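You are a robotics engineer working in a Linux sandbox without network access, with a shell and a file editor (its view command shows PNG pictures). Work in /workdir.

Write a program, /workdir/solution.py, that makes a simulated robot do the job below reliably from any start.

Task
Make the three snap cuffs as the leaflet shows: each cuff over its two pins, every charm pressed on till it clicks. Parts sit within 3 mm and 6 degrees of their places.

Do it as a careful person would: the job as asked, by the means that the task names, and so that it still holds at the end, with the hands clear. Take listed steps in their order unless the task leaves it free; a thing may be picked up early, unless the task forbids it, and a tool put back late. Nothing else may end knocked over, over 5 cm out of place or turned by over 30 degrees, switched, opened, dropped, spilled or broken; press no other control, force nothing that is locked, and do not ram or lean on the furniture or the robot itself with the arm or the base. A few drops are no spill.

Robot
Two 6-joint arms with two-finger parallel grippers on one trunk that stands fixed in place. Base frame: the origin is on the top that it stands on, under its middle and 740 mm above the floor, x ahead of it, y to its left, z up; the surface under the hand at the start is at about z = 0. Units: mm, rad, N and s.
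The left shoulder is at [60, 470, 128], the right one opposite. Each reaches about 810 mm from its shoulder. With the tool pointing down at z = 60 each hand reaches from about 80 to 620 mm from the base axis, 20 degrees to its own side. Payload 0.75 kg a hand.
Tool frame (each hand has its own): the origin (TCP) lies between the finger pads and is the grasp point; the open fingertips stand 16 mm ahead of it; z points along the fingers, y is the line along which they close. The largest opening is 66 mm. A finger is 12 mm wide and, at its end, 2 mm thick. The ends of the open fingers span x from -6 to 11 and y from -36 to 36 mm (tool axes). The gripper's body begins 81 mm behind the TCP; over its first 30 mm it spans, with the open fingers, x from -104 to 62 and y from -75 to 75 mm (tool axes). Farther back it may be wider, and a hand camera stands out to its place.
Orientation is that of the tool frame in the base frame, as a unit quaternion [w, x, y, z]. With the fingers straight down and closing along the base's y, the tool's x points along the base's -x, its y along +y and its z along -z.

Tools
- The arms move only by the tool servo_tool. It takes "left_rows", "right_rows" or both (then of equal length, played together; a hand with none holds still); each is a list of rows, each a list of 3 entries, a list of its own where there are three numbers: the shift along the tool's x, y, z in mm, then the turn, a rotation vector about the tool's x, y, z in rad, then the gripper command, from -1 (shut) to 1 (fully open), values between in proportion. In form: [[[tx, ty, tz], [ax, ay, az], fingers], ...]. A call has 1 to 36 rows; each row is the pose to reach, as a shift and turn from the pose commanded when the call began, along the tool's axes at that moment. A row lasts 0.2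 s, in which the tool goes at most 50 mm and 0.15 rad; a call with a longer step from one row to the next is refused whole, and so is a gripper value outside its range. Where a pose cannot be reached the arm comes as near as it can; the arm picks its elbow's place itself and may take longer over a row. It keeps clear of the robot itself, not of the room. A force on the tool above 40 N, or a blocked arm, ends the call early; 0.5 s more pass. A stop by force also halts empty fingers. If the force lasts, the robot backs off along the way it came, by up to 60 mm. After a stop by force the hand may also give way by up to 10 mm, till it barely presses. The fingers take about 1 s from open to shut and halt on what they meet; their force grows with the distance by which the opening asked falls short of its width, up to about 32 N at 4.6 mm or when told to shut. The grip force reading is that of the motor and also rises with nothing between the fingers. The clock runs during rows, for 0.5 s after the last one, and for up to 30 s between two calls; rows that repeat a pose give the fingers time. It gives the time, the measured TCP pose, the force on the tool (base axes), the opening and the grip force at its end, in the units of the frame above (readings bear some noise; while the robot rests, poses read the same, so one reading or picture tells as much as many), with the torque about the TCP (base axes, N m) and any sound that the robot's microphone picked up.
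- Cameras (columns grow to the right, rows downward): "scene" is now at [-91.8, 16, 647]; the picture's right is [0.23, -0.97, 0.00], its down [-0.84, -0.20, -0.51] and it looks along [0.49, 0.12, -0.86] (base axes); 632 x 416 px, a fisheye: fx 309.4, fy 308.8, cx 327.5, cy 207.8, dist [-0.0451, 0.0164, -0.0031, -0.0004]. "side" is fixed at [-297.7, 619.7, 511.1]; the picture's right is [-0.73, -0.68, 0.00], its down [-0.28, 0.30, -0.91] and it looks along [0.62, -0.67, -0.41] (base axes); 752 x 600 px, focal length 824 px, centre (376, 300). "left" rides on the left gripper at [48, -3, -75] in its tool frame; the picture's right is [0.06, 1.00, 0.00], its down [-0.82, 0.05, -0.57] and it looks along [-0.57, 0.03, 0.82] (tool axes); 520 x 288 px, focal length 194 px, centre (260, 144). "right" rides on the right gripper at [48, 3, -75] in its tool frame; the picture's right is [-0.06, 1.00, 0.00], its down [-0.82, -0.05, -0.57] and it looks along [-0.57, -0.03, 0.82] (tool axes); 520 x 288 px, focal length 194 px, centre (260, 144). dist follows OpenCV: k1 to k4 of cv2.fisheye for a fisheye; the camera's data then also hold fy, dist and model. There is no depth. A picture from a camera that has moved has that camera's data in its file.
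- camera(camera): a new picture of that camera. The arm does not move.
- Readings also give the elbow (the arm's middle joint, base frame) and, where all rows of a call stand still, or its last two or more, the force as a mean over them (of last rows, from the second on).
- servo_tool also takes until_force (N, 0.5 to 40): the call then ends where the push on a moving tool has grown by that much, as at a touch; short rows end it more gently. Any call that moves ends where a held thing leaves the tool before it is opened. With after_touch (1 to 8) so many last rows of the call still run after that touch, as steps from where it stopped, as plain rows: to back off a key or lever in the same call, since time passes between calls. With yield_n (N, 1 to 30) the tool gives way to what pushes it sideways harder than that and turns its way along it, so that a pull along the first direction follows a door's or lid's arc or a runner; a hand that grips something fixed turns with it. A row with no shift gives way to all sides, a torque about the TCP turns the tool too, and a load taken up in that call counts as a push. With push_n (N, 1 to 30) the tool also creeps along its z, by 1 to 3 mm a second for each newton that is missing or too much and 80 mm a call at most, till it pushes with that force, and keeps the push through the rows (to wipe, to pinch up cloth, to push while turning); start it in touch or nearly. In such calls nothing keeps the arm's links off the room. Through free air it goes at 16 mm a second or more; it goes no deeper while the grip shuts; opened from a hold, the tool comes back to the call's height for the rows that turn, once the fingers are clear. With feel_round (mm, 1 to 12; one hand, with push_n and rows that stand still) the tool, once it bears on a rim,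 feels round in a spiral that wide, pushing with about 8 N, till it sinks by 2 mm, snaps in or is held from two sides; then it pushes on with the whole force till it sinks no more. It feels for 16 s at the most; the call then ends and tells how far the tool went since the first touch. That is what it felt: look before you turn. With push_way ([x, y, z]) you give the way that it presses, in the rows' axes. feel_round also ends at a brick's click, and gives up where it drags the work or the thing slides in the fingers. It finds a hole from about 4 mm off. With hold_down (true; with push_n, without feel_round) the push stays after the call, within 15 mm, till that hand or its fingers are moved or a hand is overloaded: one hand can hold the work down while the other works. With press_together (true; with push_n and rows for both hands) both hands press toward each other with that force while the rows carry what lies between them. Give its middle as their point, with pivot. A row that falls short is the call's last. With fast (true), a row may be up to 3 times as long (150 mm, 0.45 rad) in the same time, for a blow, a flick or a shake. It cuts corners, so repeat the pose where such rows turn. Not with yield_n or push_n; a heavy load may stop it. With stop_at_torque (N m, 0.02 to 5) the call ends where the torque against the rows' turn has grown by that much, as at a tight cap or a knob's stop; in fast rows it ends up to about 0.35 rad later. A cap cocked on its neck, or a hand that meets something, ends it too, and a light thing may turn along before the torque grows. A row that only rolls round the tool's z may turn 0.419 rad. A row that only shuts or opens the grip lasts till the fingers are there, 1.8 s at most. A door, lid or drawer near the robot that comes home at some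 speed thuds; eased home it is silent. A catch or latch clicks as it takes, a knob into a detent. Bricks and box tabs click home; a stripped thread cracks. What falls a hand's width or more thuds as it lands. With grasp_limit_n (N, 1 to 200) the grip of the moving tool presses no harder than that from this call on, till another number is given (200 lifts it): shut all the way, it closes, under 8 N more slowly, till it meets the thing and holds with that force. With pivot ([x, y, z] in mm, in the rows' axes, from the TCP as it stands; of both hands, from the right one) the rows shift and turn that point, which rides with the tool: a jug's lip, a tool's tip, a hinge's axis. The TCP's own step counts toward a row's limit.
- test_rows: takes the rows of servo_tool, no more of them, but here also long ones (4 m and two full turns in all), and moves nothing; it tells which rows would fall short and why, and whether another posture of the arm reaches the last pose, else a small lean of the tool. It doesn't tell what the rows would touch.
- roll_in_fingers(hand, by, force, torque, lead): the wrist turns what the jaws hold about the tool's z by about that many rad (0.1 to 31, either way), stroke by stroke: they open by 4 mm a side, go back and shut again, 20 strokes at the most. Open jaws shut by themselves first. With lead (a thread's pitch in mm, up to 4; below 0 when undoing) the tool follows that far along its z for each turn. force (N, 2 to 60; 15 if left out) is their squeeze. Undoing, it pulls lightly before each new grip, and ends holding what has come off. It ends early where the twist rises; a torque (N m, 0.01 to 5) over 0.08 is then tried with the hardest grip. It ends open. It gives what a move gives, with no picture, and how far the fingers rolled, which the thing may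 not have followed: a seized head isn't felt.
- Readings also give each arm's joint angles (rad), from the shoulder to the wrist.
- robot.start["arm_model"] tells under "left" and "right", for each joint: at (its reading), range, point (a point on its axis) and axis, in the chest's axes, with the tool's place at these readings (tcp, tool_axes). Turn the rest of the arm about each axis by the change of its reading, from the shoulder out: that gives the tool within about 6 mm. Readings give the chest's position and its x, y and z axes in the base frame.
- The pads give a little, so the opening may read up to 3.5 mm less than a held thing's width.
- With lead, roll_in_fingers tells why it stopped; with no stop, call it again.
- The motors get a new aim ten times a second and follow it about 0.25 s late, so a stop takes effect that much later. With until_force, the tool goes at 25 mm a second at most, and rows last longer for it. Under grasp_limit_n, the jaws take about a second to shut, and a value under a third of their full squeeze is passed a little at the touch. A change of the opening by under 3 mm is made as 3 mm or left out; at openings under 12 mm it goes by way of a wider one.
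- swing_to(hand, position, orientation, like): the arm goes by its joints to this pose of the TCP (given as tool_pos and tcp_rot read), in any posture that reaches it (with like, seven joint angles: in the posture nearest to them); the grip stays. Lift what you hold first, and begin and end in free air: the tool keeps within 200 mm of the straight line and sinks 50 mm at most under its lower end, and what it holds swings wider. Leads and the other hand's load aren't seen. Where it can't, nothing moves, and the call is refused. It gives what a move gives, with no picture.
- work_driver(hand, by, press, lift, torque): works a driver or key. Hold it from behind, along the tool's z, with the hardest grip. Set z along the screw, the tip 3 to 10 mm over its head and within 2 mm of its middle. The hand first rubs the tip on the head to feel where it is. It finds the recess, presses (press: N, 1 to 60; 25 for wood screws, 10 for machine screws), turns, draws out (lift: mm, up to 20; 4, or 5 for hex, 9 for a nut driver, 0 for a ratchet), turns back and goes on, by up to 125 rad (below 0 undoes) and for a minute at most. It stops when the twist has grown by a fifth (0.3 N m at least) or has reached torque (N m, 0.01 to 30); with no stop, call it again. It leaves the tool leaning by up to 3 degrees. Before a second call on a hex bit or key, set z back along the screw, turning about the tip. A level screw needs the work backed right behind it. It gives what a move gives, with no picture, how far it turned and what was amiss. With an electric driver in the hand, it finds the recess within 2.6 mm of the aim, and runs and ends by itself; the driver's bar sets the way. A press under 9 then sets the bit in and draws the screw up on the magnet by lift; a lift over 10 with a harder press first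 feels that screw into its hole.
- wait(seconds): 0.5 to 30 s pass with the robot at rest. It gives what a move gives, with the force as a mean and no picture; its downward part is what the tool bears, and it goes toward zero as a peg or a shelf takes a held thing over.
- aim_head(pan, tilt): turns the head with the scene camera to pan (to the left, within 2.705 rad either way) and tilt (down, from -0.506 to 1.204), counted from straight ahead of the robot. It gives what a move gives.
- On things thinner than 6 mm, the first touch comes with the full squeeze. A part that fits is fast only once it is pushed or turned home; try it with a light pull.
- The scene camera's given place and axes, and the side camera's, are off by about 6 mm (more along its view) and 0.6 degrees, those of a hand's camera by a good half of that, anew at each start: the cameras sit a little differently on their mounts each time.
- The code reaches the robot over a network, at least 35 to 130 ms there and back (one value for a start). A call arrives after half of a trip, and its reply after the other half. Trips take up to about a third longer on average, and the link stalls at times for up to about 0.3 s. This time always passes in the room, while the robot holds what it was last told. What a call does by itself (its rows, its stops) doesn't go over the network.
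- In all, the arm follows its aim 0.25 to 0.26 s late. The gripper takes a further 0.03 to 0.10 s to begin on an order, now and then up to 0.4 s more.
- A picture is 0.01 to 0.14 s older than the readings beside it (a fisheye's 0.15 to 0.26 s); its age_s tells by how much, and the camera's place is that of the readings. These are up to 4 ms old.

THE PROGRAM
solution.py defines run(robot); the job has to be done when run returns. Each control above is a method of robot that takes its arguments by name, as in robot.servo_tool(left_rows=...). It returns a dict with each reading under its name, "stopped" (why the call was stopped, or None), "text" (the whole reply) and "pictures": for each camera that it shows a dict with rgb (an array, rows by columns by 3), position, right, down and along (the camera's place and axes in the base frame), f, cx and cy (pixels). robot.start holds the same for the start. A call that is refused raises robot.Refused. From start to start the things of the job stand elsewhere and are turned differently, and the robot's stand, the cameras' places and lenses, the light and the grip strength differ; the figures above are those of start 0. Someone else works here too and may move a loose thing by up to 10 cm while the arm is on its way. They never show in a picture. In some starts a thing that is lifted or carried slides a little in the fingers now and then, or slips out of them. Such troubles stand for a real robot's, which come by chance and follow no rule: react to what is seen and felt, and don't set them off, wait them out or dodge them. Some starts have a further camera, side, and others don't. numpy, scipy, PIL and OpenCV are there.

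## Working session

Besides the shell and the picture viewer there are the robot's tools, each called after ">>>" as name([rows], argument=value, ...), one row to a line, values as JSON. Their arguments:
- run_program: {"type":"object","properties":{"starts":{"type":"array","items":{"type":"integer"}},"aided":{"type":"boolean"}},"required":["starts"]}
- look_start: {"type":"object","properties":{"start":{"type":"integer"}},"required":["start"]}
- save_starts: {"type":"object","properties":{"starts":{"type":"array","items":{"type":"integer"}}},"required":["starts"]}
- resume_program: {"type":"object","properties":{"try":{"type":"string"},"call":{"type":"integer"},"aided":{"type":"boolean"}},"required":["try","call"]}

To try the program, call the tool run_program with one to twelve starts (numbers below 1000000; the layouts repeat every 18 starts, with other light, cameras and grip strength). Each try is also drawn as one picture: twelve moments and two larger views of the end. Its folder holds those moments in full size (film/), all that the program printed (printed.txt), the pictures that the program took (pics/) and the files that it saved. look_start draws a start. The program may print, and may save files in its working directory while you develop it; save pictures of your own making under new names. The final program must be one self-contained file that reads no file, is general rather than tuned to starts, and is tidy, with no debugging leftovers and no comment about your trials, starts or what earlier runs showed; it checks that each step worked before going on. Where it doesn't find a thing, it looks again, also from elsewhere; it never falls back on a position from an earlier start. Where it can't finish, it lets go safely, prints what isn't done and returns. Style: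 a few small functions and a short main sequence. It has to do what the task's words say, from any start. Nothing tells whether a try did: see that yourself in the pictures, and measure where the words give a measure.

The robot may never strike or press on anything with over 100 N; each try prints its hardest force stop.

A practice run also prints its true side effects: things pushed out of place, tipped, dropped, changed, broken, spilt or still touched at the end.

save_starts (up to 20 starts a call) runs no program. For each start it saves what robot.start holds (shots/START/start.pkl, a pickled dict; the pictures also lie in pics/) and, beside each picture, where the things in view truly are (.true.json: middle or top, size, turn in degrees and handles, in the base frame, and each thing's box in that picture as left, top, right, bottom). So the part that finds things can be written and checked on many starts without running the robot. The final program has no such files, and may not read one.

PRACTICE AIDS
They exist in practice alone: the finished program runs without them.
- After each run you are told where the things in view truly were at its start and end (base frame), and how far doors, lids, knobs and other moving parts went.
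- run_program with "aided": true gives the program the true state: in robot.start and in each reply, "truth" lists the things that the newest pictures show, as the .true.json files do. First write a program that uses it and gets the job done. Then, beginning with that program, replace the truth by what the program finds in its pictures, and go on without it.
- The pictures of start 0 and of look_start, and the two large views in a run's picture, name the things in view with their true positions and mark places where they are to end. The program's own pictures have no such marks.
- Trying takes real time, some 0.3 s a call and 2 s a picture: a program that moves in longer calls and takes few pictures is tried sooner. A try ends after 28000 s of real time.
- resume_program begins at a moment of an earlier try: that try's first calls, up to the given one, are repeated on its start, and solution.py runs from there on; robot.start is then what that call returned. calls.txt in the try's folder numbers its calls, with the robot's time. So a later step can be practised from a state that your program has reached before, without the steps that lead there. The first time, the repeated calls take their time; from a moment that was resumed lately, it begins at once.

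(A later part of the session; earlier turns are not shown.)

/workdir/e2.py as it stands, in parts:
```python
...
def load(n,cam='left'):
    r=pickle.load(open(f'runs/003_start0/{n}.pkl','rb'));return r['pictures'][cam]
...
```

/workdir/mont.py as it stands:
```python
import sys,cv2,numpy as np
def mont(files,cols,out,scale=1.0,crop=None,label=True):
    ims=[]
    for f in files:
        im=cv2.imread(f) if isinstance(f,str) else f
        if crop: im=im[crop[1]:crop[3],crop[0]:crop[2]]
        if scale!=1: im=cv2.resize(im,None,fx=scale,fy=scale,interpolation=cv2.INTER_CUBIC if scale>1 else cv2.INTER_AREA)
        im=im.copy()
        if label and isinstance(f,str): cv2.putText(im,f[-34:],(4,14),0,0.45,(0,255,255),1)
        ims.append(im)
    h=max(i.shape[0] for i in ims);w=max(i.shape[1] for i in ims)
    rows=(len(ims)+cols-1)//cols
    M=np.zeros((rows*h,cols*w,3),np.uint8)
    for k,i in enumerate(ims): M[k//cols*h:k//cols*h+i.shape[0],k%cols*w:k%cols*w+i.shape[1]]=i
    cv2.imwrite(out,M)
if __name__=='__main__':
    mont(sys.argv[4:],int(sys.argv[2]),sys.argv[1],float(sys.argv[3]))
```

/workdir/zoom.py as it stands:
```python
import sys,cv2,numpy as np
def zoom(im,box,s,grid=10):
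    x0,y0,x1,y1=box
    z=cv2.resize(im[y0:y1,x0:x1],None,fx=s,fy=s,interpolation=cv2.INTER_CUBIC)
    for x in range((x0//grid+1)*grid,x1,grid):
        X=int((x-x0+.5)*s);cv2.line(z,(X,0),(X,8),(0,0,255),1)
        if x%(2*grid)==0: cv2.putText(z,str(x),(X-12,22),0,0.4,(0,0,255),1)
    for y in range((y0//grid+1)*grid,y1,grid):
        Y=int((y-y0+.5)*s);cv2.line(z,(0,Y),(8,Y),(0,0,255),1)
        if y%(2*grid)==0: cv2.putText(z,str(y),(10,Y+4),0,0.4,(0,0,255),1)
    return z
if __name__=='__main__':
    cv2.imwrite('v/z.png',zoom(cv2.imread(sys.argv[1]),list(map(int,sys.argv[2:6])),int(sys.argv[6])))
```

>>> run_program(starts=[0,1,3,4,6,7,9,10,12,15,16,17], aided=true)

```text
start 0: the program ran to its end; ended at 142 s after 145 calls; force stops 0; side effects: none; picture: runs/007_start0/film.png
truly, at the start (base frame, mm): brown leather cuff middle [356.0, 185.0, 20.0], turned 19.0 degrees; black leather cuff middle [328.0, 265.0, 20.0], turned 19.0 degrees; beige leather cuff middle [342.0, 225.0, 20.0], turned 19.0 degrees; teal snap charm middle [324.0, 4.0, 19.0], turned 10.0 degrees; yellow snap charm middle [164.0, -53.0, 7.0], turned -123.0 degrees; teal snap charm middle [438.0, -206.0, 7.0], turned -95.0 degrees; red snap charm middle [348.0, -277.0, 15.0], turned -75.0 degrees; white snap charm middle [299.0, -130.0, 13.0], turned -133.0 degrees; white snap charm middle [157.0, -115.0, 7.0], turned 87.0 degrees; red snap charm middle [183.0, 37.0, 7.0], turned -165.0 degrees; purple snap charm middle [281.0, 15.0, 19.0], turned 57.0 degrees; green snap charm middle [458.0, -375.0, 7.0], turned 90.0 degrees; purple snap charm middle [321.0, -405.0, 7.0], turned -180.0 degrees; charm board middle [279.0, -251.0, 7.0], turned -96.0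 degrees; cuff leaflet middle [576.0, 95.0, 133.0], turned -89.0 degrees; cuff rest middle [342.0, 225.0, 8.0], turned -71.0 degrees
truly, at the end (base frame, mm): brown leather cuff middle [356.0, 185.0, 20.0], turned 19.0 degrees; black leather cuff middle [328.0, 265.0, 20.0], turned 19.0 degrees; beige leather cuff middle [342.0, 225.0, 20.0], turned 19.0 degrees; teal snap charm middle [324.0, 4.0, 19.0], turned 10.0 degrees; yellow snap charm middle [164.0, -53.0, 7.0], turned -123.0 degrees; teal snap charm middle [438.0, -206.0, 7.0], turned -95.0 degrees; red snap charm middle [348.0, -277.0, 15.0], turned -75.0 degrees; white snap charm middle [299.0, -130.0, 13.0], turned -133.0 degrees; white snap charm middle [157.0, -115.0, 7.0], turned 87.0 degrees; red snap charm middle [183.0, 37.0, 7.0], turned -165.0 degrees; purple snap charm middle [281.0, 15.0, 19.0], turned 57.0 degrees; green snap charm middle [458.0, -375.0, 7.0], turned 90.0 degrees; purple snap charm middle [321.0, -405.0, 7.0], turned -180.0 degrees; red letter bead middle [291.0, 502.0, 15.0], turned -90.0 degrees; blue letter bead middle [291.0, 426.0, 15.0], turned -90.0 degrees; pink letter bead middle [367.0, 426.0, 15.0], turned -90.0 degrees

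start 1: the program ran to its end; ended at 145 s after 144 calls; force stops 0; side effects: none; picture: runs/007_start1/film.png
truly, at the start (base frame, mm): brown leather cuff middle [194.0, 170.0, 20.0], turned -6.0 degrees; black leather cuff middle [203.0, 254.0, 20.0], turned -6.0 degrees; beige leather cuff middle [199.0, 212.0, 20.0], turned -6.0 degrees; teal snap charm middle [186.0, -5.0, 7.0], turned -165.0 degrees; yellow snap charm middle [148.0, -177.0, 7.0], turned -133.0 degrees; teal snap charm middle [423.0, -219.0, 7.0], turned 67.0 degrees; red snap charm middle [155.0, -232.0, 7.0], turned -25.0 degrees; white snap charm middle [411.0, -56.0, 7.0], turned 175.0 degrees; white snap charm middle [160.0, 41.0, 7.0], turned -36.0 degrees; red snap charm middle [95.0, 23.0, 7.0], turned -139.0 degrees; purple snap charm middle [433.0, -118.0, 7.0], turned -71.0 degrees; green snap charm middle [356.0, -415.0, 7.0], turned -27.0 degrees; purple snap charm middle [285.0, -20.0, 19.0], turned -175.0 degrees; charm board middle [310.0, -245.0, 7.0], turned -90.0 degrees; cuff leaflet middle [607.0, -101.0, 133.0], turned -101.0 degrees; cuff rest middle [199.0, 212.0, 8.0], turned -96.0 degrees
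truly, at the end (base frame, mm): brown leather cuff middle [194.0, 170.0, 20.0], turned -6.0 degrees; black leather cuff middle [203.0, 254.0, 20.0], turned -6.0 degrees; beige leather cuff middle [199.0, 212.0, 20.0], turned -6.0 degrees; teal snap charm middle [186.0, -5.0, 7.0], turned -165.0 degrees; yellow snap charm middle [148.0, -177.0, 7.0], turned -133.0 degrees; teal snap charm middle [423.0, -219.0, 7.0], turned 67.0 degrees; red snap charm middle [155.0, -232.0, 7.0], turned -25.0 degrees; white snap charm middle [411.0, -56.0, 7.0], turned 175.0 degrees; white snap charm middle [160.0, 41.0, 7.0], turned -36.0 degrees; red snap charm middle [95.0, 23.0, 7.0], turned -139.0 degrees; purple snap charm middle [433.0, -118.0, 7.0], turned -71.0 degrees; green snap charm middle [356.0, -415.0, 7.0], turned -27.0 degrees; purple snap charm middle [285.0, -20.0, 19.0], turned -175.0 degrees; white round bead middle [329.0, 464.0, 15.0], turned 90.0 degrees; red letter bead middle [291.0, 502.0, 15.0], turned -90.0 degrees; blue letter bead middle [291.0, 426.0, 15.0], turned -90.0 degrees
no cuff view [107.09 179.43  60.  ] 0

start 3: the program ran to its end; ended at 140 s after 146 calls; force stops 0; side effects: none; picture: runs/007_start3/film.png
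truly, at the start (base frame, mm): brown leather cuff middle [393.0, 197.0, 20.0], turned -9.0 degrees; black leather cuff middle [406.0, 280.0, 20.0], turned -9.0 degrees; beige leather cuff middle [399.0, 239.0, 20.0], turned -9.0 degrees; teal snap charm middle [462.0, -96.0, 7.0], turned -110.0 degrees; yellow snap charm middle [409.0, -184.0, 7.0], turned -25.0 degrees; teal snap charm middle [404.0, -363.0, 8.0], turned 107.0 degrees; red snap charm middle [201.0, 24.0, 7.0], turned -82.0 degrees; white snap charm middle [186.0, -216.0, 7.0], turned 124.0 degrees; white snap charm middle [292.0, -321.0, 15.0], turned -128.0 degrees; red snap charm middle [68.0, -162.0, 7.0], turned -33.0 degrees; purple snap charm middle [213.0, -129.0, 7.0], turned 84.0 degrees; green snap charm middle [387.0, -288.0, 15.0], turned -128.0 degrees; purple snap charm middle [467.0, -221.0, 7.0], turned -122.0 degrees; charm board middle [327.0, -291.0, 7.0], turned -99.0 degrees; cuff rest middle [399.0, 239.0, 8.0], turned -99.0 degrees; cuff leaflet middle [615.0, -91.0, 133.0], turned -94.0 degrees
truly, at the end (base frame, mm): brown leather cuff middle [393.0, 197.0, 20.0], turned -9.0 degrees; black leather cuff middle [406.0, 280.0, 20.0], turned -9.0 degrees; beige leather cuff middle [399.0, 239.0, 20.0], turned -9.0 degrees; teal snap charm middle [462.0, -96.0, 7.0], turned -110.0 degrees; yellow snap charm middle [409.0, -184.0, 7.0], turned -25.0 degrees; teal snap charm middle [404.0, -363.0, 8.0], turned 107.0 degrees; red snap charm middle [201.0, 24.0, 7.0], turned -82.0 degrees; white snap charm middle [186.0, -216.0, 7.0], turned 124.0 degrees; white snap charm middle [292.0, -321.0, 15.0], turned -128.0 degrees; red snap charm middle [68.0, -162.0, 7.0],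 turned -33.0 degrees; purple snap charm middle [213.0, -129.0, 7.0], turned 84.0 degrees; green snap charm middle [387.0, -288.0, 15.0], turned -128.0 degrees; purple snap charm middle [467.0, -221.0, 7.0], turned -122.0 degrees; red letter bead middle [291.0, 502.0, 15.0], turned -90.0 degrees; blue letter bead middle [291.0, 426.0, 15.0], turned -90.0 degrees; purple letter bead middle [253.0, 464.0, 15.0], turned -90.0 degrees

start 4: the program ran to its end; ended at 145 s after 142 calls; force stops 0; side effects: none; picture: runs/007_start4/film.png
truly, at the start (base frame, mm): brown leather cuff middle [324.0, 172.0, 20.0], turned -16.0 degrees; black leather cuff middle [347.0, 252.0, 20.0], turned -16.0 degrees; beige leather cuff middle [336.0, 212.0, 20.0], turned -16.0 degrees; teal snap charm middle [407.0, -18.0, 7.0], turned -116.0 degrees; yellow snap charm middle [179.0, -102.0, 7.0], turned -38.0 degrees; teal snap charm middle [328.0, -213.0, 7.0], turned -71.0 degrees; white snap charm middle [68.0, -265.0, 7.0], turned -63.0 degrees; white snap charm middle [395.0, -201.0, 7.0], turned 42.0 degrees; red snap charm middle [195.0, 14.0, 7.0], turned -177.0 degrees; purple snap charm middle [384.0, -366.0, 7.0], turned -64.0 degrees; green snap charm middle [265.0, -146.0, 15.0], turned 96.0 degrees; purple snap charm middle [211.0, -15.0, 7.0], turned 48.0 degrees; cuff rest middle [336.0, 212.0, 8.0], turned -106.0 degrees; charm board middle [206.0, -221.0, 7.0], turned -78.0 degrees; orange letter bead middle [329.0, 388.0, 15.0], turned -90.0 degrees; yellow letter bead middle [367.0, 388.0, 15.0], turned -90.0 degrees
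truly, at the end (base frame, mm): brown leather cuff middle [324.0, 172.0, 20.0], turned -16.0 degrees; black leather cuff middle [347.0, 252.0, 20.0], turned -16.0 degrees; beige leather cuff middle [336.0, 212.0, 20.0], turned -16.0 degrees; teal snap charm middle [407.0, -18.0, 7.0], turned -116.0 degrees; yellow snap charm middle [179.0, -102.0, 7.0], turned -38.0 degrees; teal snap charm middle [328.0, -213.0, 7.0], turned -71.0 degrees; red snap charm middle [436.0, -374.0, 7.0], turned 178.0 degrees; white snap charm middle [68.0, -265.0, 7.0], turned -63.0 degrees; white snap charm middle [395.0, -201.0, 7.0], turned 42.0 degrees; red snap charm middle [195.0, 14.0, 7.0], turned -177.0 degrees; purple snap charm middle [384.0, -366.0, 7.0], turned -64.0 degrees; green snap charm middle [265.0, -146.0, 15.0], turned 96.0 degrees; purple snap charm middle [211.0, -15.0, 7.0], turned 48.0 degrees; white round bead middle [329.0, 464.0, 15.0], turned 90.0 degrees; black round bead middle [329.0, 502.0, 15.0], turned 90.0 degrees; teal round bead middle [291.0, 464.0, 15.0], turned 90.0 degrees

start 6: the program ran to its end; ended at 141 s after 145 calls; force stops 0; side effects: none; picture: runs/007_start6/film.png
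truly, at the start (base frame, mm): brown leather cuff middle [398.0, 206.0, 20.0], turned 7.0 degrees; black leather cuff middle [388.0, 289.0, 20.0], turned 7.0 degrees; beige leather cuff middle [393.0, 248.0, 20.0], turned 7.0 degrees; teal snap charm middle [426.0, -301.0, 8.0], turned -44.0 degrees; yellow snap charm middle [132.0, -70.0, 7.0], turned -62.0 degrees; teal snap charm middle [480.0, -131.0, 7.0], turned 110.0 degrees; red snap charm middle [475.0, -273.0, 7.0], turned 138.0 degrees; white snap charm middle [434.0, -25.0, 7.0], turned 113.0 degrees; white snap charm middle [188.0, 118.0, 7.0], turned 0.0 degrees; red snap charm middle [135.0, -242.0, 7.0], turned 6.0 degrees; purple snap charm middle [171.0, -353.0, 7.0], turned -43.0 degrees; green snap charm middle [466.0, -176.0, 7.0], turned 112.0 degrees; purple snap charm middle [197.0, -172.0, 7.0], turned -153.0 degrees; charm board middle [334.0, -254.0, 7.0], turned -84.0 degrees; cuff rest middle [393.0, 248.0, 8.0], turned -83.0 degrees; cuff leaflet middle [624.0, -31.0, 133.0], turned -92.0 degrees
truly, at the end (base frame, mm): brown leather cuff middle [398.0, 206.0, 20.0], turned 7.0 degrees; black leather cuff middle [388.0, 289.0, 20.0], turned 7.0 degrees; beige leather cuff middle [393.0, 248.0, 20.0], turned 7.0 degrees; teal snap charm middle [426.0, -301.0, 8.0], turned -44.0 degrees; yellow snap charm middle [132.0, -70.0, 7.0], turned -62.0 degrees; teal snap charm middle [480.0, -131.0, 7.0], turned 110.0 degrees; red snap charm middle [475.0, -273.0, 7.0], turned 138.0 degrees; white snap charm middle [434.0, -25.0, 7.0], turned 113.0 degrees; white snap charm middle [188.0, 118.0, 7.0], turned 0.0 degrees; red snap charm middle [135.0, -242.0, 7.0], turned 6.0 degrees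; purple snap charm middle [171.0, -353.0, 7.0], turned -43.0 degrees; green snap charm middle [466.0, -176.0, 7.0], turned 112.0 degrees; purple snap charm middle [197.0, -172.0, 7.0], turned -153.0 degrees; white round bead middle [329.0, 464.0, 15.0], turned 90.0 degrees; teal round bead middle [291.0, 464.0, 15.0], turned 90.0 degrees; red letter bead middle [291.0, 502.0, 15.0], turned -90.0 degrees
no way {'name': 'white snap charm', 'centre': [188.0, 118.0, 7.0], 'size': [19.0, 19.0, 13.0], 'yaw': 0.0, 'tilt': 0, 'foot_top_z': [0.0, 13.0]}

start 7: the program ran to its end; ended at 140 s after 147 calls; force stops 0; side effects: none; picture: runs/007_start7/film.png
truly, at the start (base frame, mm): brown leather cuff middle [297.0, 181.0, 20.0], turned -20.0 degrees; black leather cuff middle [325.0, 260.0, 20.0], turned -20.0 degrees; beige leather cuff middle [311.0, 220.0, 20.0], turned -20.0 degrees; teal snap charm middle [323.0, -370.0, 7.0], turned -2.0 degrees; yellow snap charm middle [490.0, -306.0, 7.0], turned 83.0 degrees; teal snap charm middle [103.0, 24.0, 7.0], turned 53.0 degrees; red snap charm middle [325.0, -138.0, 7.0], turned 134.0 degrees; white snap charm middle [437.0, -116.0, 7.0], turned -18.0 degrees; white snap charm middle [179.0, -78.0, 7.0], turned -70.0 degrees; red snap charm middle [67.0, -132.0, 7.0], turned 48.0 degrees; purple snap charm middle [416.0, 76.0, 7.0], turned 118.0 degrees; green snap charm middle [429.0, -196.0, 7.0], turned -11.0 degrees; purple snap charm middle [460.0, 10.0, 7.0], turned -74.0 degrees; charm board middle [328.0, -250.0, 7.0], turned -86.0 degrees; cuff rest middle [311.0, 220.0, 8.0], turned -110.0 degrees; cuff leaflet middle [625.0, 10.0, 133.0], turned -80.0 degrees
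truly, at the end (base frame, mm): brown leather cuff middle [297.0, 181.0, 20.0], turned -20.0 degrees; black leather cuff middle [325.0, 260.0, 20.0], turned -20.0 degrees; beige leather cuff middle [311.0, 220.0, 20.0], turned -20.0 degrees; teal snap charm middle [323.0, -370.0, 7.0], turned -2.0 degrees; yellow snap charm middle [490.0, -306.0, 7.0], turned 83.0 degrees; teal snap charm middle [103.0, 24.0, 7.0], turned 53.0 degrees; red snap charm middle [325.0, -138.0, 7.0], turned 134.0 degrees; white snap charm middle [437.0, -116.0, 7.0], turned -18.0 degrees; white snap charm middle [179.0, -78.0, 7.0], turned -70.0 degrees; red snap charm middle [67.0, -132.0, 7.0], turned 48.0 degrees; purple snap charm middle [416.0, 76.0, 7.0], turned 118.0 degrees; green snap charm middle [429.0, -196.0, 7.0], turned -11.0 degrees; purple snap charm middle [460.0, 10.0, 7.0], turned -74.0 degrees; red letter bead middle [291.0, 502.0, 15.0], turned -90.0 degrees; blue letter bead middle [291.0, 426.0, 15.0], turned -90.0 degrees; pink letter bead middle [367.0, 426.0, 15.0], turned -90.0 degrees
no way {'name': 'purple snap charm', 'centre': [416.0, 76.0, 7.0], 'size': [19.0, 19.0, 13.0], 'yaw': 118.0, 'tilt': 0, 'foot_top_z': [0.0, 13.0]}

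start 9: the program ran to its end; ended at 143 s after 149 calls; force stops 0; side effects: none; picture: runs/007_start9/film.png
truly, at the start (base frame, mm): brown leather cuff middle [292.0, 197.0, 20.0], turned -5.0 degrees; black leather cuff middle [299.0, 280.0, 20.0], turned -5.0 degrees; beige leather cuff middle [296.0, 238.0, 20.0], turned -5.0 degrees; teal snap charm middle [425.0, -6.0, 7.0], turned -48.0 degrees; yellow snap charm middle [158.0, -124.0, 7.0], turned 122.0 degrees; teal snap charm middle [498.0, -161.0, 7.0], turned 83.0 degrees; red snap charm middle [288.0, -156.0, 7.0], turned 77.0 degrees; white snap charm middle [216.0, 66.0, 7.0], turned -157.0 degrees; white snap charm middle [401.0, -111.0, 7.0], turned -19.0 degrees; red snap charm middle [370.0, 14.0, 19.0], turned 138.0 degrees; purple snap charm middle [424.0, -261.0, 7.0], turned 38.0 degrees; green snap charm middle [160.0, -307.0, 7.0], turned 132.0 degrees; purple snap charm middle [173.0, -358.0, 7.0], turned 168.0 degrees; cuff rest middle [296.0, 238.0, 8.0], turned -95.0 degrees; cuff leaflet middle [588.0, 112.0, 133.0], turned -80.0 degrees; charm board middle [310.0, -245.0, 7.0], turned -90.0 degrees
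truly, at the end (base frame, mm): brown leather cuff middle [292.0, 197.0, 20.0], turned -5.0 degrees; black leather cuff middle [299.0, 280.0, 20.0], turned -5.0 degrees; beige leather cuff middle [296.0, 238.0, 20.0], turned -5.0 degrees; teal snap charm middle [425.0, -6.0, 7.0], turned -48.0 degrees; yellow snap charm middle [158.0, -124.0, 7.0], turned 122.0 degrees; teal snap charm middle [498.0, -161.0, 7.0], turned 83.0 degrees; red snap charm middle [288.0, -156.0, 7.0], turned 77.0 degrees; white snap charm middle [216.0, 66.0, 7.0], turned -157.0 degrees; white snap charm middle [401.0, -111.0, 7.0], turned -19.0 degrees; red snap charm middle [370.0, 14.0, 19.0], turned 138.0 degrees; purple snap charm middle [424.0, -261.0, 7.0], turned 38.0 degrees; green snap charm middle [160.0, -307.0, 7.0], turned 132.0 degrees; purple snap charm middle [173.0, -358.0, 7.0], turned 168.0 degrees; white round bead middle [329.0, 464.0, 15.0], turned 90.0 degrees; black round bead middle [329.0, 502.0, 15.0], turned 90.0 degrees; teal round bead middle [291.0, 464.0, 15.0], turned 90.0 degrees

start 10: the program ran to its end; ended at 144 s after 147 calls; force stops 0; side effects: none; picture: runs/007_start10/film.png
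truly, at the start (base frame, mm): brown leather cuff middle [361.0, 200.0, 20.0], turned -12.0 degrees; black leather cuff middle [379.0, 282.0, 20.0], turned -12.0 degrees; beige leather cuff middle [370.0, 241.0, 20.0], turned -12.0 degrees; teal snap charm middle [435.0, -186.0, 7.0], turned -118.0 degrees; yellow snap charm middle [120.0, -216.0, 7.0], turned 38.0 degrees; teal snap charm middle [369.0, -381.0, 7.0], turned -169.0 degrees; red snap charm middle [319.0, -182.0, 15.0], turned 121.0 degrees; white snap charm middle [420.0, -226.0, 7.0], turned 9.0 degrees; white snap charm middle [153.0, -94.0, 7.0], turned 144.0 degrees; red snap charm middle [209.0, 75.0, 7.0], turned -15.0 degrees; purple snap charm middle [453.0, -287.0, 7.0], turned 70.0 degrees; green snap charm middle [425.0, -22.0, 7.0], turned -50.0 degrees; purple snap charm middle [141.0, -140.0, 7.0], turned 135.0 degrees; charm board middle [306.0, -231.0, 7.0], turned -94.0 degrees; cuff rest middle [370.0, 241.0, 8.0], turned -102.0 degrees; cuff leaflet middle [614.0, -56.0, 133.0], turned -80.0 degrees
truly, at the end (base frame, mm): brown leather cuff middle [361.0, 200.0, 20.0], turned -12.0 degrees; black leather cuff middle [379.0, 282.0, 20.0], turned -12.0 degrees; beige leather cuff middle [370.0, 241.0, 20.0], turned -12.0 degrees; teal snap charm middle [435.0, -186.0, 7.0], turned -118.0 degrees; yellow snap charm middle [120.0, -216.0, 7.0], turned 38.0 degrees; teal snap charm middle [369.0, -381.0, 7.0], turned -169.0 degrees; red snap charm middle [319.0, -182.0, 15.0], turned 121.0 degrees; white snap charm middle [420.0, -226.0, 7.0], turned 9.0 degrees; white snap charm middle [153.0, -94.0, 7.0], turned 144.0 degrees; red snap charm middle [209.0, 75.0, 7.0], turned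 -15.0 degrees; purple snap charm middle [453.0, -287.0, 7.0], turned 70.0 degrees; green snap charm middle [425.0, -22.0, 7.0], turned -50.0 degrees; purple snap charm middle [141.0, -140.0, 7.0], turned 135.0 degrees; red letter bead middle [291.0, 502.0, 15.0], turned -90.0 degrees; pink letter bead middle [367.0, 426.0, 15.0], turned -90.0 degrees; purple letter bead middle [253.0, 464.0, 15.0], turned -90.0 degrees

start 12: the program ran to its end; ended at 155 s after 148 calls; force stops 0; side effects: none; picture: runs/007_start12/film.png
truly, at the start (base frame, mm): brown leather cuff middle [243.0, 187.0, 20.0], turned -20.0 degrees; black leather cuff middle [272.0, 266.0, 20.0], turned -20.0 degrees; beige leather cuff middle [257.0, 226.0, 20.0], turned -20.0 degrees; teal snap charm middle [193.0, -320.0, 7.0], turned -168.0 degrees; yellow snap charm middle [254.0, -255.0, 7.0], turned 80.0 degrees; teal snap charm middle [351.0, -233.0, 15.0], turned 7.0 degrees; red snap charm middle [441.0, -84.0, 7.0], turned 133.0 degrees; white snap charm middle [147.0, -136.0, 7.0], turned 39.0 degrees; white snap charm middle [238.0, -95.0, 19.0], turned 118.0 degrees; red snap charm middle [442.0, 33.0, 7.0], turned 1.0 degrees; purple snap charm middle [476.0, -275.0, 7.0], turned -82.0 degrees; green snap charm middle [124.0, -54.0, 7.0], turned 145.0 degrees; purple snap charm middle [437.0, -157.0, 7.0], turned 133.0 degrees; charm board middle [370.0, -261.0, 7.0], turned -98.0 degrees; cuff rest middle [257.0, 226.0, 8.0], turned -110.0 degrees; cuff leaflet middle [616.0, -120.0, 133.0], turned -86.0 degrees
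truly, at the end (base frame, mm): brown leather cuff middle [243.0, 187.0, 20.0], turned -20.0 degrees; black leather cuff middle [272.0, 266.0, 20.0], turned -20.0 degrees; beige leather cuff middle [257.0, 226.0, 20.0], turned -20.0 degrees; teal snap charm middle [193.0, -320.0, 7.0], turned -168.0 degrees; yellow snap charm middle [254.0, -255.0, 7.0], turned 80.0 degrees; teal snap charm middle [351.0, -233.0, 15.0], turned 7.0 degrees; red snap charm middle [400.0, -144.0, 4.0], turned 129.0 degrees; white snap charm middle [147.0, -136.0, 7.0], turned 39.0 degrees; white snap charm middle [238.0, -95.0, 19.0], turned 118.0 degrees; red snap charm middle [442.0, 33.0, 7.0], turned 1.0 degrees; purple snap charm middle [476.0, -275.0, 7.0], turned -82.0 degrees; green snap charm middle [124.0, -54.0, 7.0], turned 145.0 degrees; purple snap charm middle [437.0, -157.0, 7.0], turned 133.0 degrees; white round bead middle [329.0, 464.0, 15.0], turned 90.0 degrees; red letter bead middle [291.0, 502.0, 15.0], turned -90.0 degrees; black round bead middle [367.0, 502.0, 15.0], turned 90.0 degrees

start 15: the program ran to its end; ended at 149 s after 148 calls; force stops 0; side effects: none; picture: runs/007_start15/film.png
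truly, at the start (base frame, mm): brown leather cuff middle [207.0, 224.0, 20.0], turned -22.0 degrees; black leather cuff middle [238.0, 302.0, 20.0], turned -22.0 degrees; beige leather cuff middle [223.0, 263.0, 20.0], turned -22.0 degrees; teal snap charm middle [428.0, -351.0, 7.0], turned -85.0 degrees; yellow snap charm middle [349.0, -224.0, 15.0], turned -154.0 degrees; teal snap charm middle [376.0, -380.0, 7.0], turned 21.0 degrees; red snap charm middle [439.0, 19.0, 7.0], turned 46.0 degrees; white snap charm middle [440.0, -84.0, 7.0], turned -82.0 degrees; white snap charm middle [92.0, -268.0, 7.0], turned -19.0 degrees; red snap charm middle [109.0, -123.0, 7.0], turned -168.0 degrees; purple snap charm middle [167.0, -33.0, 7.0], turned 158.0 degrees; green snap charm middle [304.0, -251.0, 15.0], turned 35.0 degrees; purple snap charm middle [214.0, -89.0, 7.0], turned 1.0 degrees; charm board middle [332.0, -233.0, 7.0], turned -102.0 degrees; cuff rest middle [223.0, 263.0, 8.0], turned -112.0 degrees; cuff leaflet middle [620.0, -114.0, 133.0], turned -97.0 degrees
truly, at the end (base frame, mm): brown leather cuff middle [207.0, 224.0, 20.0], turned -22.0 degrees; black leather cuff middle [238.0, 302.0, 20.0], turned -22.0 degrees; beige leather cuff middle [223.0, 263.0, 20.0], turned -22.0 degrees; teal snap charm middle [428.0, -351.0, 7.0], turned -85.0 degrees; yellow snap charm middle [349.0, -224.0, 15.0], turned -154.0 degrees; teal snap charm middle [376.0, -380.0, 7.0], turned 21.0 degrees; red snap charm middle [439.0, 19.0, 7.0], turned 46.0 degrees; white snap charm middle [440.0, -84.0, 7.0], turned -82.0 degrees; white snap charm middle [92.0, -268.0, 7.0], turned -19.0 degrees; red snap charm middle [109.0, -123.0, 7.0], turned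 -168.0 degrees; purple snap charm middle [167.0, -33.0, 7.0], turned 158.0 degrees; green snap charm middle [304.0, -251.0, 15.0], turned 35.0 degrees; purple snap charm middle [214.0, -89.0, 7.0], turned 1.0 degrees; white round bead middle [329.0, 464.0, 15.0], turned 90.0 degrees; black round bead middle [329.0, 502.0, 15.0], turned 90.0 degrees; teal round bead middle [291.0, 464.0, 15.0], turned 90.0 degrees

start 16: the program ran to its end; ended at 143 s after 148 calls; force stops 0; side effects: none; picture: runs/007_start16/film.png
truly, at the start (base frame, mm): brown leather cuff middle [274.0, 135.0, 20.0], turned -4.0 degrees; black leather cuff middle [280.0, 219.0, 20.0], turned -4.0 degrees; beige leather cuff middle [277.0, 177.0, 20.0], turned -4.0 degrees; teal snap charm middle [305.0, -404.0, 7.0], turned 52.0 degrees; yellow snap charm middle [330.0, -183.0, 7.0], turned 7.0 degrees; teal snap charm middle [135.0, -88.0, 7.0], turned 99.0 degrees; red snap charm middle [531.0, -260.0, 7.0], turned 68.0 degrees; white snap charm middle [123.0, -273.0, 7.0], turned 65.0 degrees; white snap charm middle [400.0, -75.0, 7.0], turned -124.0 degrees; red snap charm middle [337.0, -140.0, 7.0], turned -33.0 degrees; purple snap charm middle [332.0, -380.0, 7.0], turned -140.0 degrees; green snap charm middle [391.0, -191.0, 7.0], turned -45.0 degrees; purple snap charm middle [67.0, -329.0, 7.0], turned -150.0 degrees; cuff rest middle [277.0, 177.0, 8.0], turned -94.0 degrees; cuff leaflet middle [570.0, 37.0, 133.0], turned -77.0 degrees; charm board middle [260.0, -295.0, 7.0], turned -90.0 degrees
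truly, at the end (base frame, mm): brown leather cuff middle [274.0, 135.0, 20.0], turned -4.0 degrees; black leather cuff middle [280.0, 219.0, 20.0], turned -4.0 degrees; beige leather cuff middle [277.0, 177.0, 20.0], turned -4.0 degrees; teal snap charm middle [305.0, -404.0, 7.0], turned 52.0 degrees; yellow snap charm middle [330.0, -183.0, 7.0], turned 7.0 degrees; teal snap charm middle [135.0, -88.0, 7.0], turned 99.0 degrees; red snap charm middle [531.0, -260.0, 7.0], turned 68.0 degrees; white snap charm middle [123.0, -273.0, 7.0], turned 65.0 degrees; white snap charm middle [400.0, -75.0, 7.0], turned -124.0 degrees; red snap charm middle [337.0, -140.0, 7.0], turned -33.0 degrees; purple snap charm middle [332.0, -380.0, 7.0], turned -140.0 degrees; green snap charm middle [391.0, -191.0, 7.0], turned -45.0 degrees; purple snap charm middle [67.0, -329.0, 7.0], turned -150.0 degrees; charm board middle [260.0, -295.0, 7.0], turned -90.0 degrees; black round bead middle [317.0, 452.0, 15.0], turned 90.0 degrees; black round bead middle [279.0, 452.0, 15.0], turned 90.0 degrees
SHORT None ["right hand out of reach, approached as far as the arm can: row 1 (row 1: the arm would meet the robot's body; short by 13.0 mm and 0.0 rad)"]
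SHORT None ["right hand out of reach, approached as far as the arm can: row 1 (row 1: the arm would meet the robot's body; short by 28.0 mm and 0.07 rad)"]

start 17: the program ran to its end; ended at 141 s after 148 calls; force stops 0; side effects: none; picture: runs/007_start17/film.png
truly, at the start (base frame, mm): brown leather cuff middle [226.0, 190.0, 20.0], turned -11.0 degrees; black leather cuff middle [242.0, 272.0, 20.0], turned -11.0 degrees; beige leather cuff middle [234.0, 231.0, 20.0], turned -11.0 degrees; teal snap charm middle [407.0, 20.0, 7.0], turned 112.0 degrees; yellow snap charm middle [212.0, 64.0, 7.0], turned 15.0 degrees; teal snap charm middle [185.0, -193.0, 7.0], turned 175.0 degrees; red snap charm middle [200.0, -10.0, 7.0], turned -83.0 degrees; white snap charm middle [214.0, -120.0, 7.0], turned -69.0 degrees; white snap charm middle [81.0, -93.0, 7.0], turned -168.0 degrees; red snap charm middle [321.0, -352.0, 15.0], turned -13.0 degrees; purple snap charm middle [142.0, -346.0, 7.0], turned -18.0 degrees; green snap charm middle [418.0, -146.0, 7.0], turned 7.0 degrees; purple snap charm middle [174.0, -234.0, 7.0], turned -150.0 degrees; cuff leaflet middle [633.0, 30.0, 133.0], turned -94.0 degrees; cuff rest middle [234.0, 231.0, 8.0], turned -101.0 degrees; charm board middle [345.0, -289.0, 7.0], turned -80.0 degrees
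truly, at the end (base frame, mm): brown leather cuff middle [226.0, 190.0, 20.0], turned -11.0 degrees; black leather cuff middle [242.0, 272.0, 20.0], turned -11.0 degrees; beige leather cuff middle [234.0, 231.0, 20.0], turned -11.0 degrees; teal snap charm middle [407.0, 20.0, 7.0], turned 112.0 degrees; yellow snap charm middle [212.0, 64.0, 7.0], turned 15.0 degrees; teal snap charm middle [185.0, -193.0, 7.0], turned 175.0 degrees; red snap charm middle [200.0, -10.0, 7.0], turned -83.0 degrees; white snap charm middle [214.0, -120.0, 7.0], turned -69.0 degrees; white snap charm middle [81.0, -93.0, 7.0], turned -168.0 degrees; red snap charm middle [321.0, -352.0, 15.0], turned -13.0 degrees; purple snap charm middle [142.0, -346.0, 7.0], turned -18.0 degrees; green snap charm middle [418.0, -146.0, 7.0], turned 7.0 degrees; purple snap charm middle [174.0, -234.0, 7.0], turned -150.0 degrees; white round bead middle [329.0, 464.0, 15.0], turned 90.0 degrees; black round bead middle [329.0, 502.0, 15.0], turned 90.0 degrees; teal round bead middle [291.0, 464.0, 15.0], turned 90.0 degrees
```

```bash
cd /workdir; cat > dev.py <<'E'
import pickle,glob,cv2,numpy as np
from mont import mont
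from zoom import zoom
np.set_printoptions(precision=2, suppress=True, linewidth=200)
S7=[0,1,3,4,6,7,9,10,12,15,16,17]
def data(s,run='007'): return pickle.load(open(f'/workdir/runs/{run}_start{s}/data.pkl','rb'))
def bgr(d): return np.ascontiguousarray(d['pic']['rgb'][...,::-1])
def proj0(p,X):
    R=np.array([p['right'],p['down'],p['along']]).T
    c=(np.array(X,float)-p['position'])@R
    return c[...,:2]/c[...,2:]*p['f']+[p['cx']-.5,p['cy']-.5]
def crop(im,c,r,s):
    return cv2.resize(cv2.getRectSubPix(im,(2*r,2*r),(float(c[0]),float(c[1]))),None,fx=s,fy=s,interpolation=cv2.INTER_CUBIC)
E
python3 - <<'E'
from dev import *
ims=[]
for s in (0,6):
    D=data(s)['data'];ims+=[bgr(d) for d in D if d['tag']=='finger' and d['cam']==('right' if s else 'left')]
    print([d['r'][d['cam']+'_width'] for d in D if d['tag']=='finger'])
mont(ims,4,'v/a.png',0.9)
ims=[]
for s in S7:
    D=[d for d in data(s)['data'] if d['tag']=='charm'][1::2]
    row=[]
    for d in D:
        t=d['target'];im=crop(bgr(d),proj0(d['pic'],t['centre']),31,3)
        cv2.putText(im,f"{s} {t['name'][:3]} {t['tilt']}",(2,12),0,.45,(0,0,255),1);row.append(im)
    ims+=row+[row[0]*0]*(10-len(row))
mont(ims[:100],10,'v/b.png')
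E
```

```text
[66.0, 43.0, 23.0, 0.0, 66.0, 43.0, 23.0, 0.0]
[65.9, 43.0, 23.0, 0.0, 65.9, 43.0, 23.0, 0.0]
```

View /workdir/v/a.png

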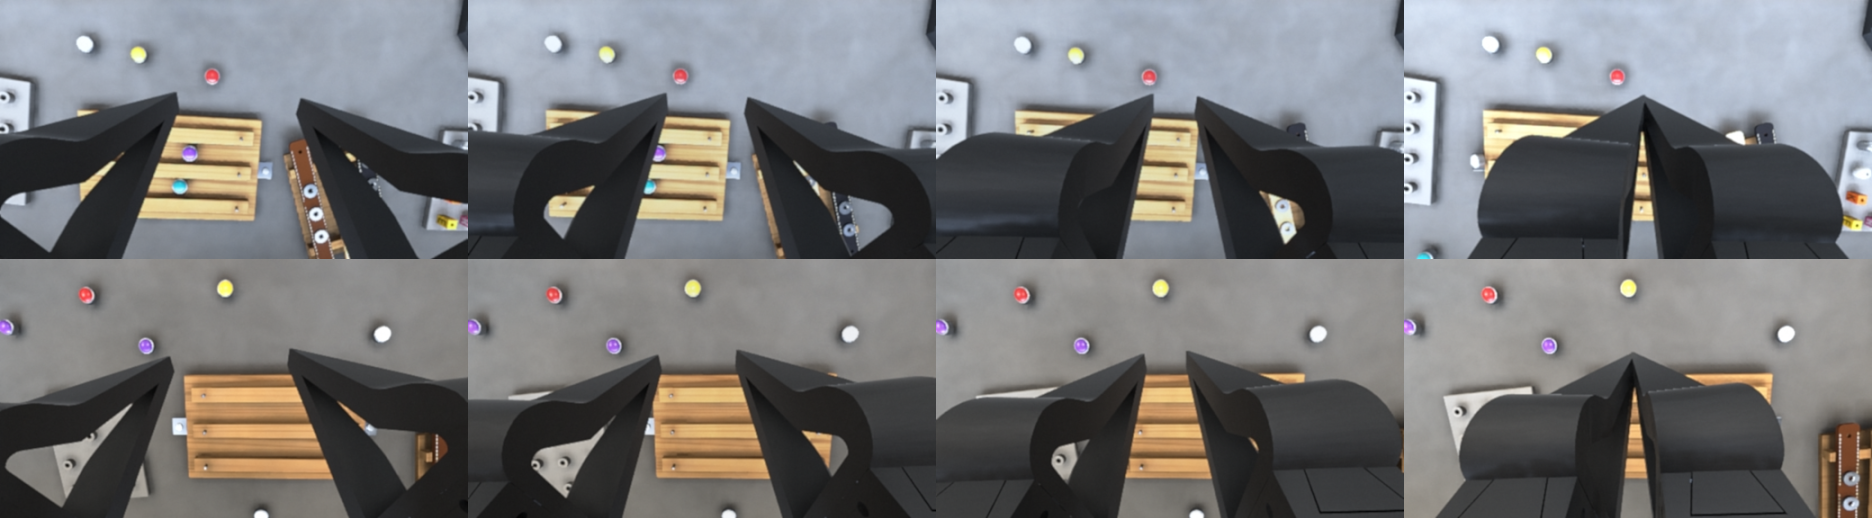

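View /workdir/v/b.png

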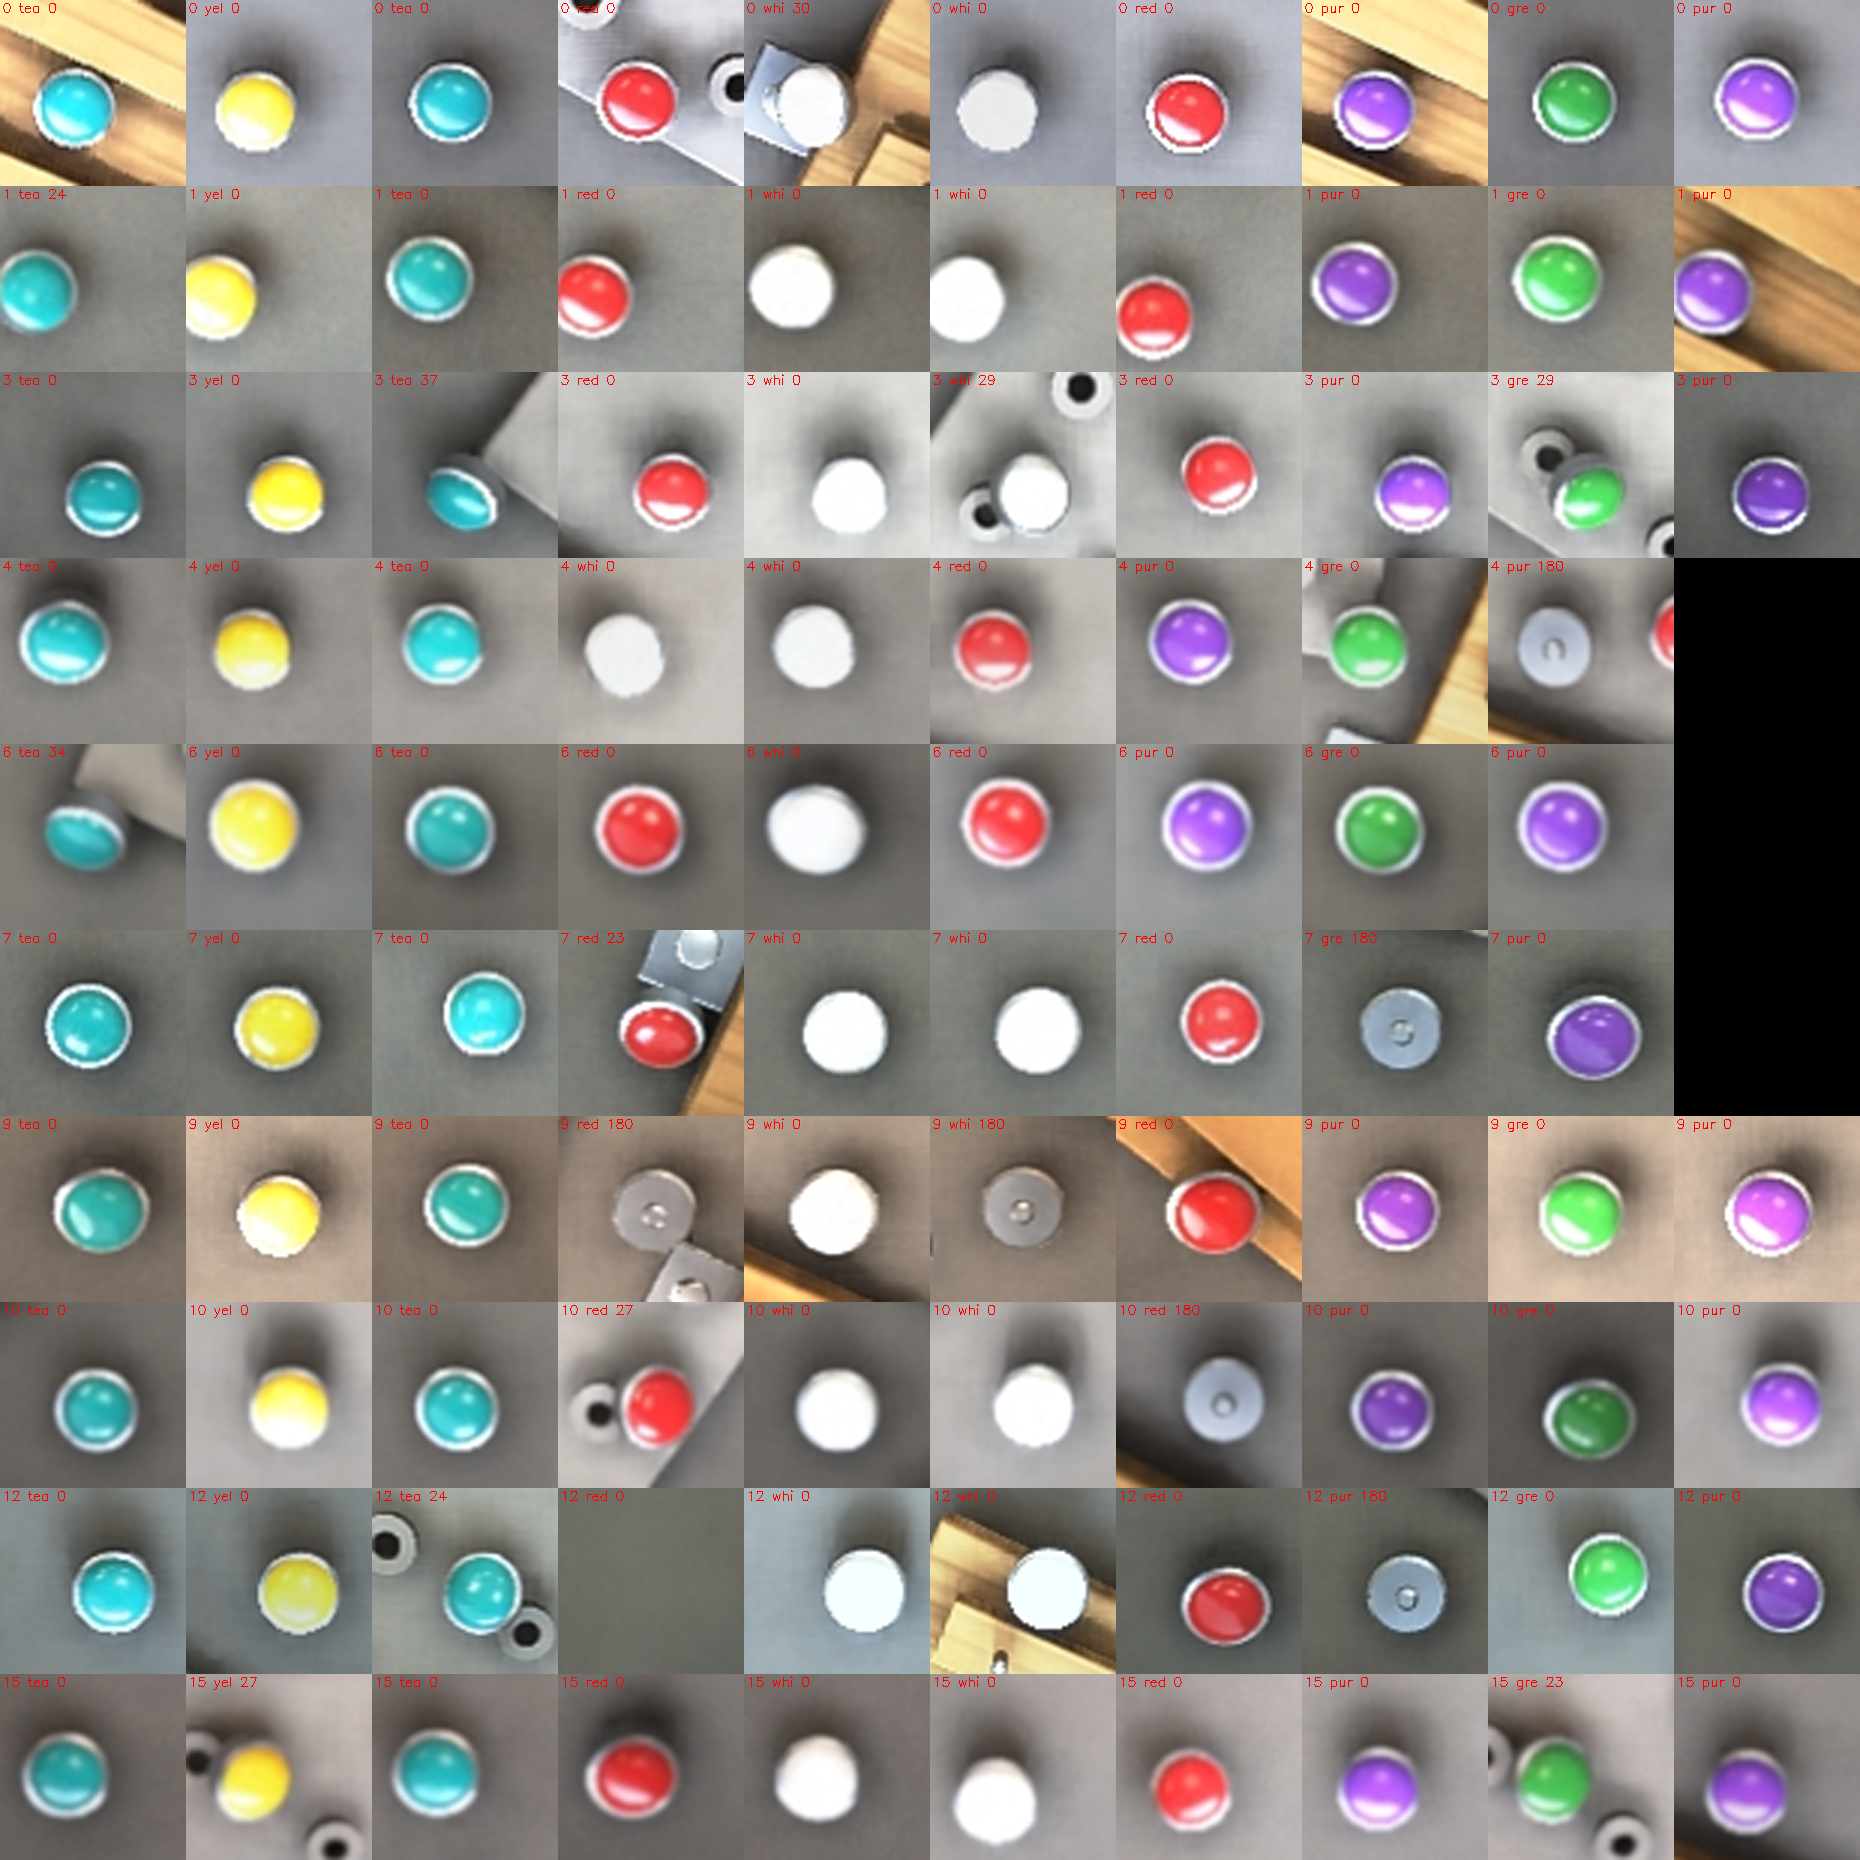

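```bash
cd /workdir; cat > vis.py <<'E'
import numpy as np, cv2
from scipy.spatial.transform import Rotation
def rot(v): return Rotation.from_rotvec(v).as_matrix()
def rotvec(R): return Rotation.from_matrix(R).as_rotvec()
def unit(v): return np.asarray(v,float)/np.linalg.norm(v,axis=-1,keepdims=True)
def pose(p=(0,0,0),R=np.eye(3)):
    T=np.eye(4);T[:3,:3],T[:3,3]=R,p;return T
def apply(T,X): return np.asarray(X,float)@T[:3,:3].T+T[:3,3]
def nudge(x): return pose(x[:3],rot(x[3:6]))
inv=np.linalg.inv
def sample(img,uv):
    return cv2.remap(img,uv[...,0].astype('f4'),uv[...,1].astype('f4'),cv2.INTER_LINEAR,borderMode=cv2.BORDER_REPLICATE)
def project(pic,X):
    return X[...,:2]/np.maximum(X[...,2:],1)*pic['f']+[pic['cx']-.5,pic['cy']-.5]
def camT(pic): return pose(pic['position'],np.array([pic['right'],pic['down'],pic['along']]).T)
def toolT(r,side):
    w,x,y,z=r[side+'_tcp_rot'];return pose(r[side+'_tool_pos'],Rotation.from_quat([x,y,z,w]).as_matrix())
def find_edges(img,uv,normal,reach):
    s=np.arange(-reach-1.5,reach+1.6,.5)
    prof=sample(img,uv[:,None]+s[:,None]*normal[:,None])
    fall=np.maximum(prof[:,:-3]-prof[:,3:],0);s=s[:-3]+.75
    k=np.argmax(fall*np.exp(-.5*(s/(1.2*reach))**2),1)
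    peak=fall[np.arange(len(k)),k]
    w=np.maximum(fall-.6*peak[:,None],0)*(abs(s-s[k,None])<2.1)+1e-9
    return (w@s)/w.sum(1),peak
def segment(a,b,n):
    t=(np.arange(n)[:,None]+.5)/n;a,b=np.array(a,float),np.array(b,float)
    return np.stack([a+t*(b-a),a+t*(b-a)+.1*unit(b-a)],1)
E
cat > e3.py <<'E'
from dev import *
from vis import *
from scipy.optimize import least_squares
MOUNT={}
items=[]
for s in S7:
    D=data(s)['data']
    for side in ('left','right'):
        ds=[d for d in D if d['tag']=='finger' and d['cam']==side][:3]
        items.append((s,side,ds))
for side in ('left','right'):
    Ts=np.array([inv(toolT(d['r'],side))@camT(d['pic']) for s in S7 for d in data(s)['data'] if d['cam']==side])
    print(side,Ts[:,:3,3].mean(0),Ts[:,:3,3].std(0),np.round(Ts[:,:3,:3].mean(0),4).T.tolist(),Ts[:,:3,:3].std(0).max())
    MOUNT[side]=pose(Ts[:,:3,3].mean(0),Rotation.from_matrix(Ts[:,:3,:3]).mean().as_matrix())
    print(np.round(rotvec(MOUNT[side][:3,:3]),4))
pickle.dump(MOUNT,open('mount.pkl','wb'))
# corners by dark contour
from vis import project
out=[]
for s,side,ds in items[:8]:
    im=bgr(ds[1]);out.append(zoom(im,(190,85,330,185),5))
mont(out[:6],3,'v/a.png')
E
python3 e3.py
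```

```text
left [ 47.85  -2.85 -74.37] [0.46 0.46 0.24] [[0.0595, 0.9982, 0.0001], [-0.8167, 0.0488, -0.575], [-0.574, 0.0341, 0.8182]] 0.001170765025067909
[-0.49 -0.46  1.46]
right [ 48.3    2.83 -76.02] [0.53 0.55 0.34] [[-0.06, 0.9982, -0.0001], [-0.8168, -0.0492, -0.5749], [-0.5739, -0.0345, 0.8182]] 0.001154873224991878
[-0.47 -0.5   1.57]
```

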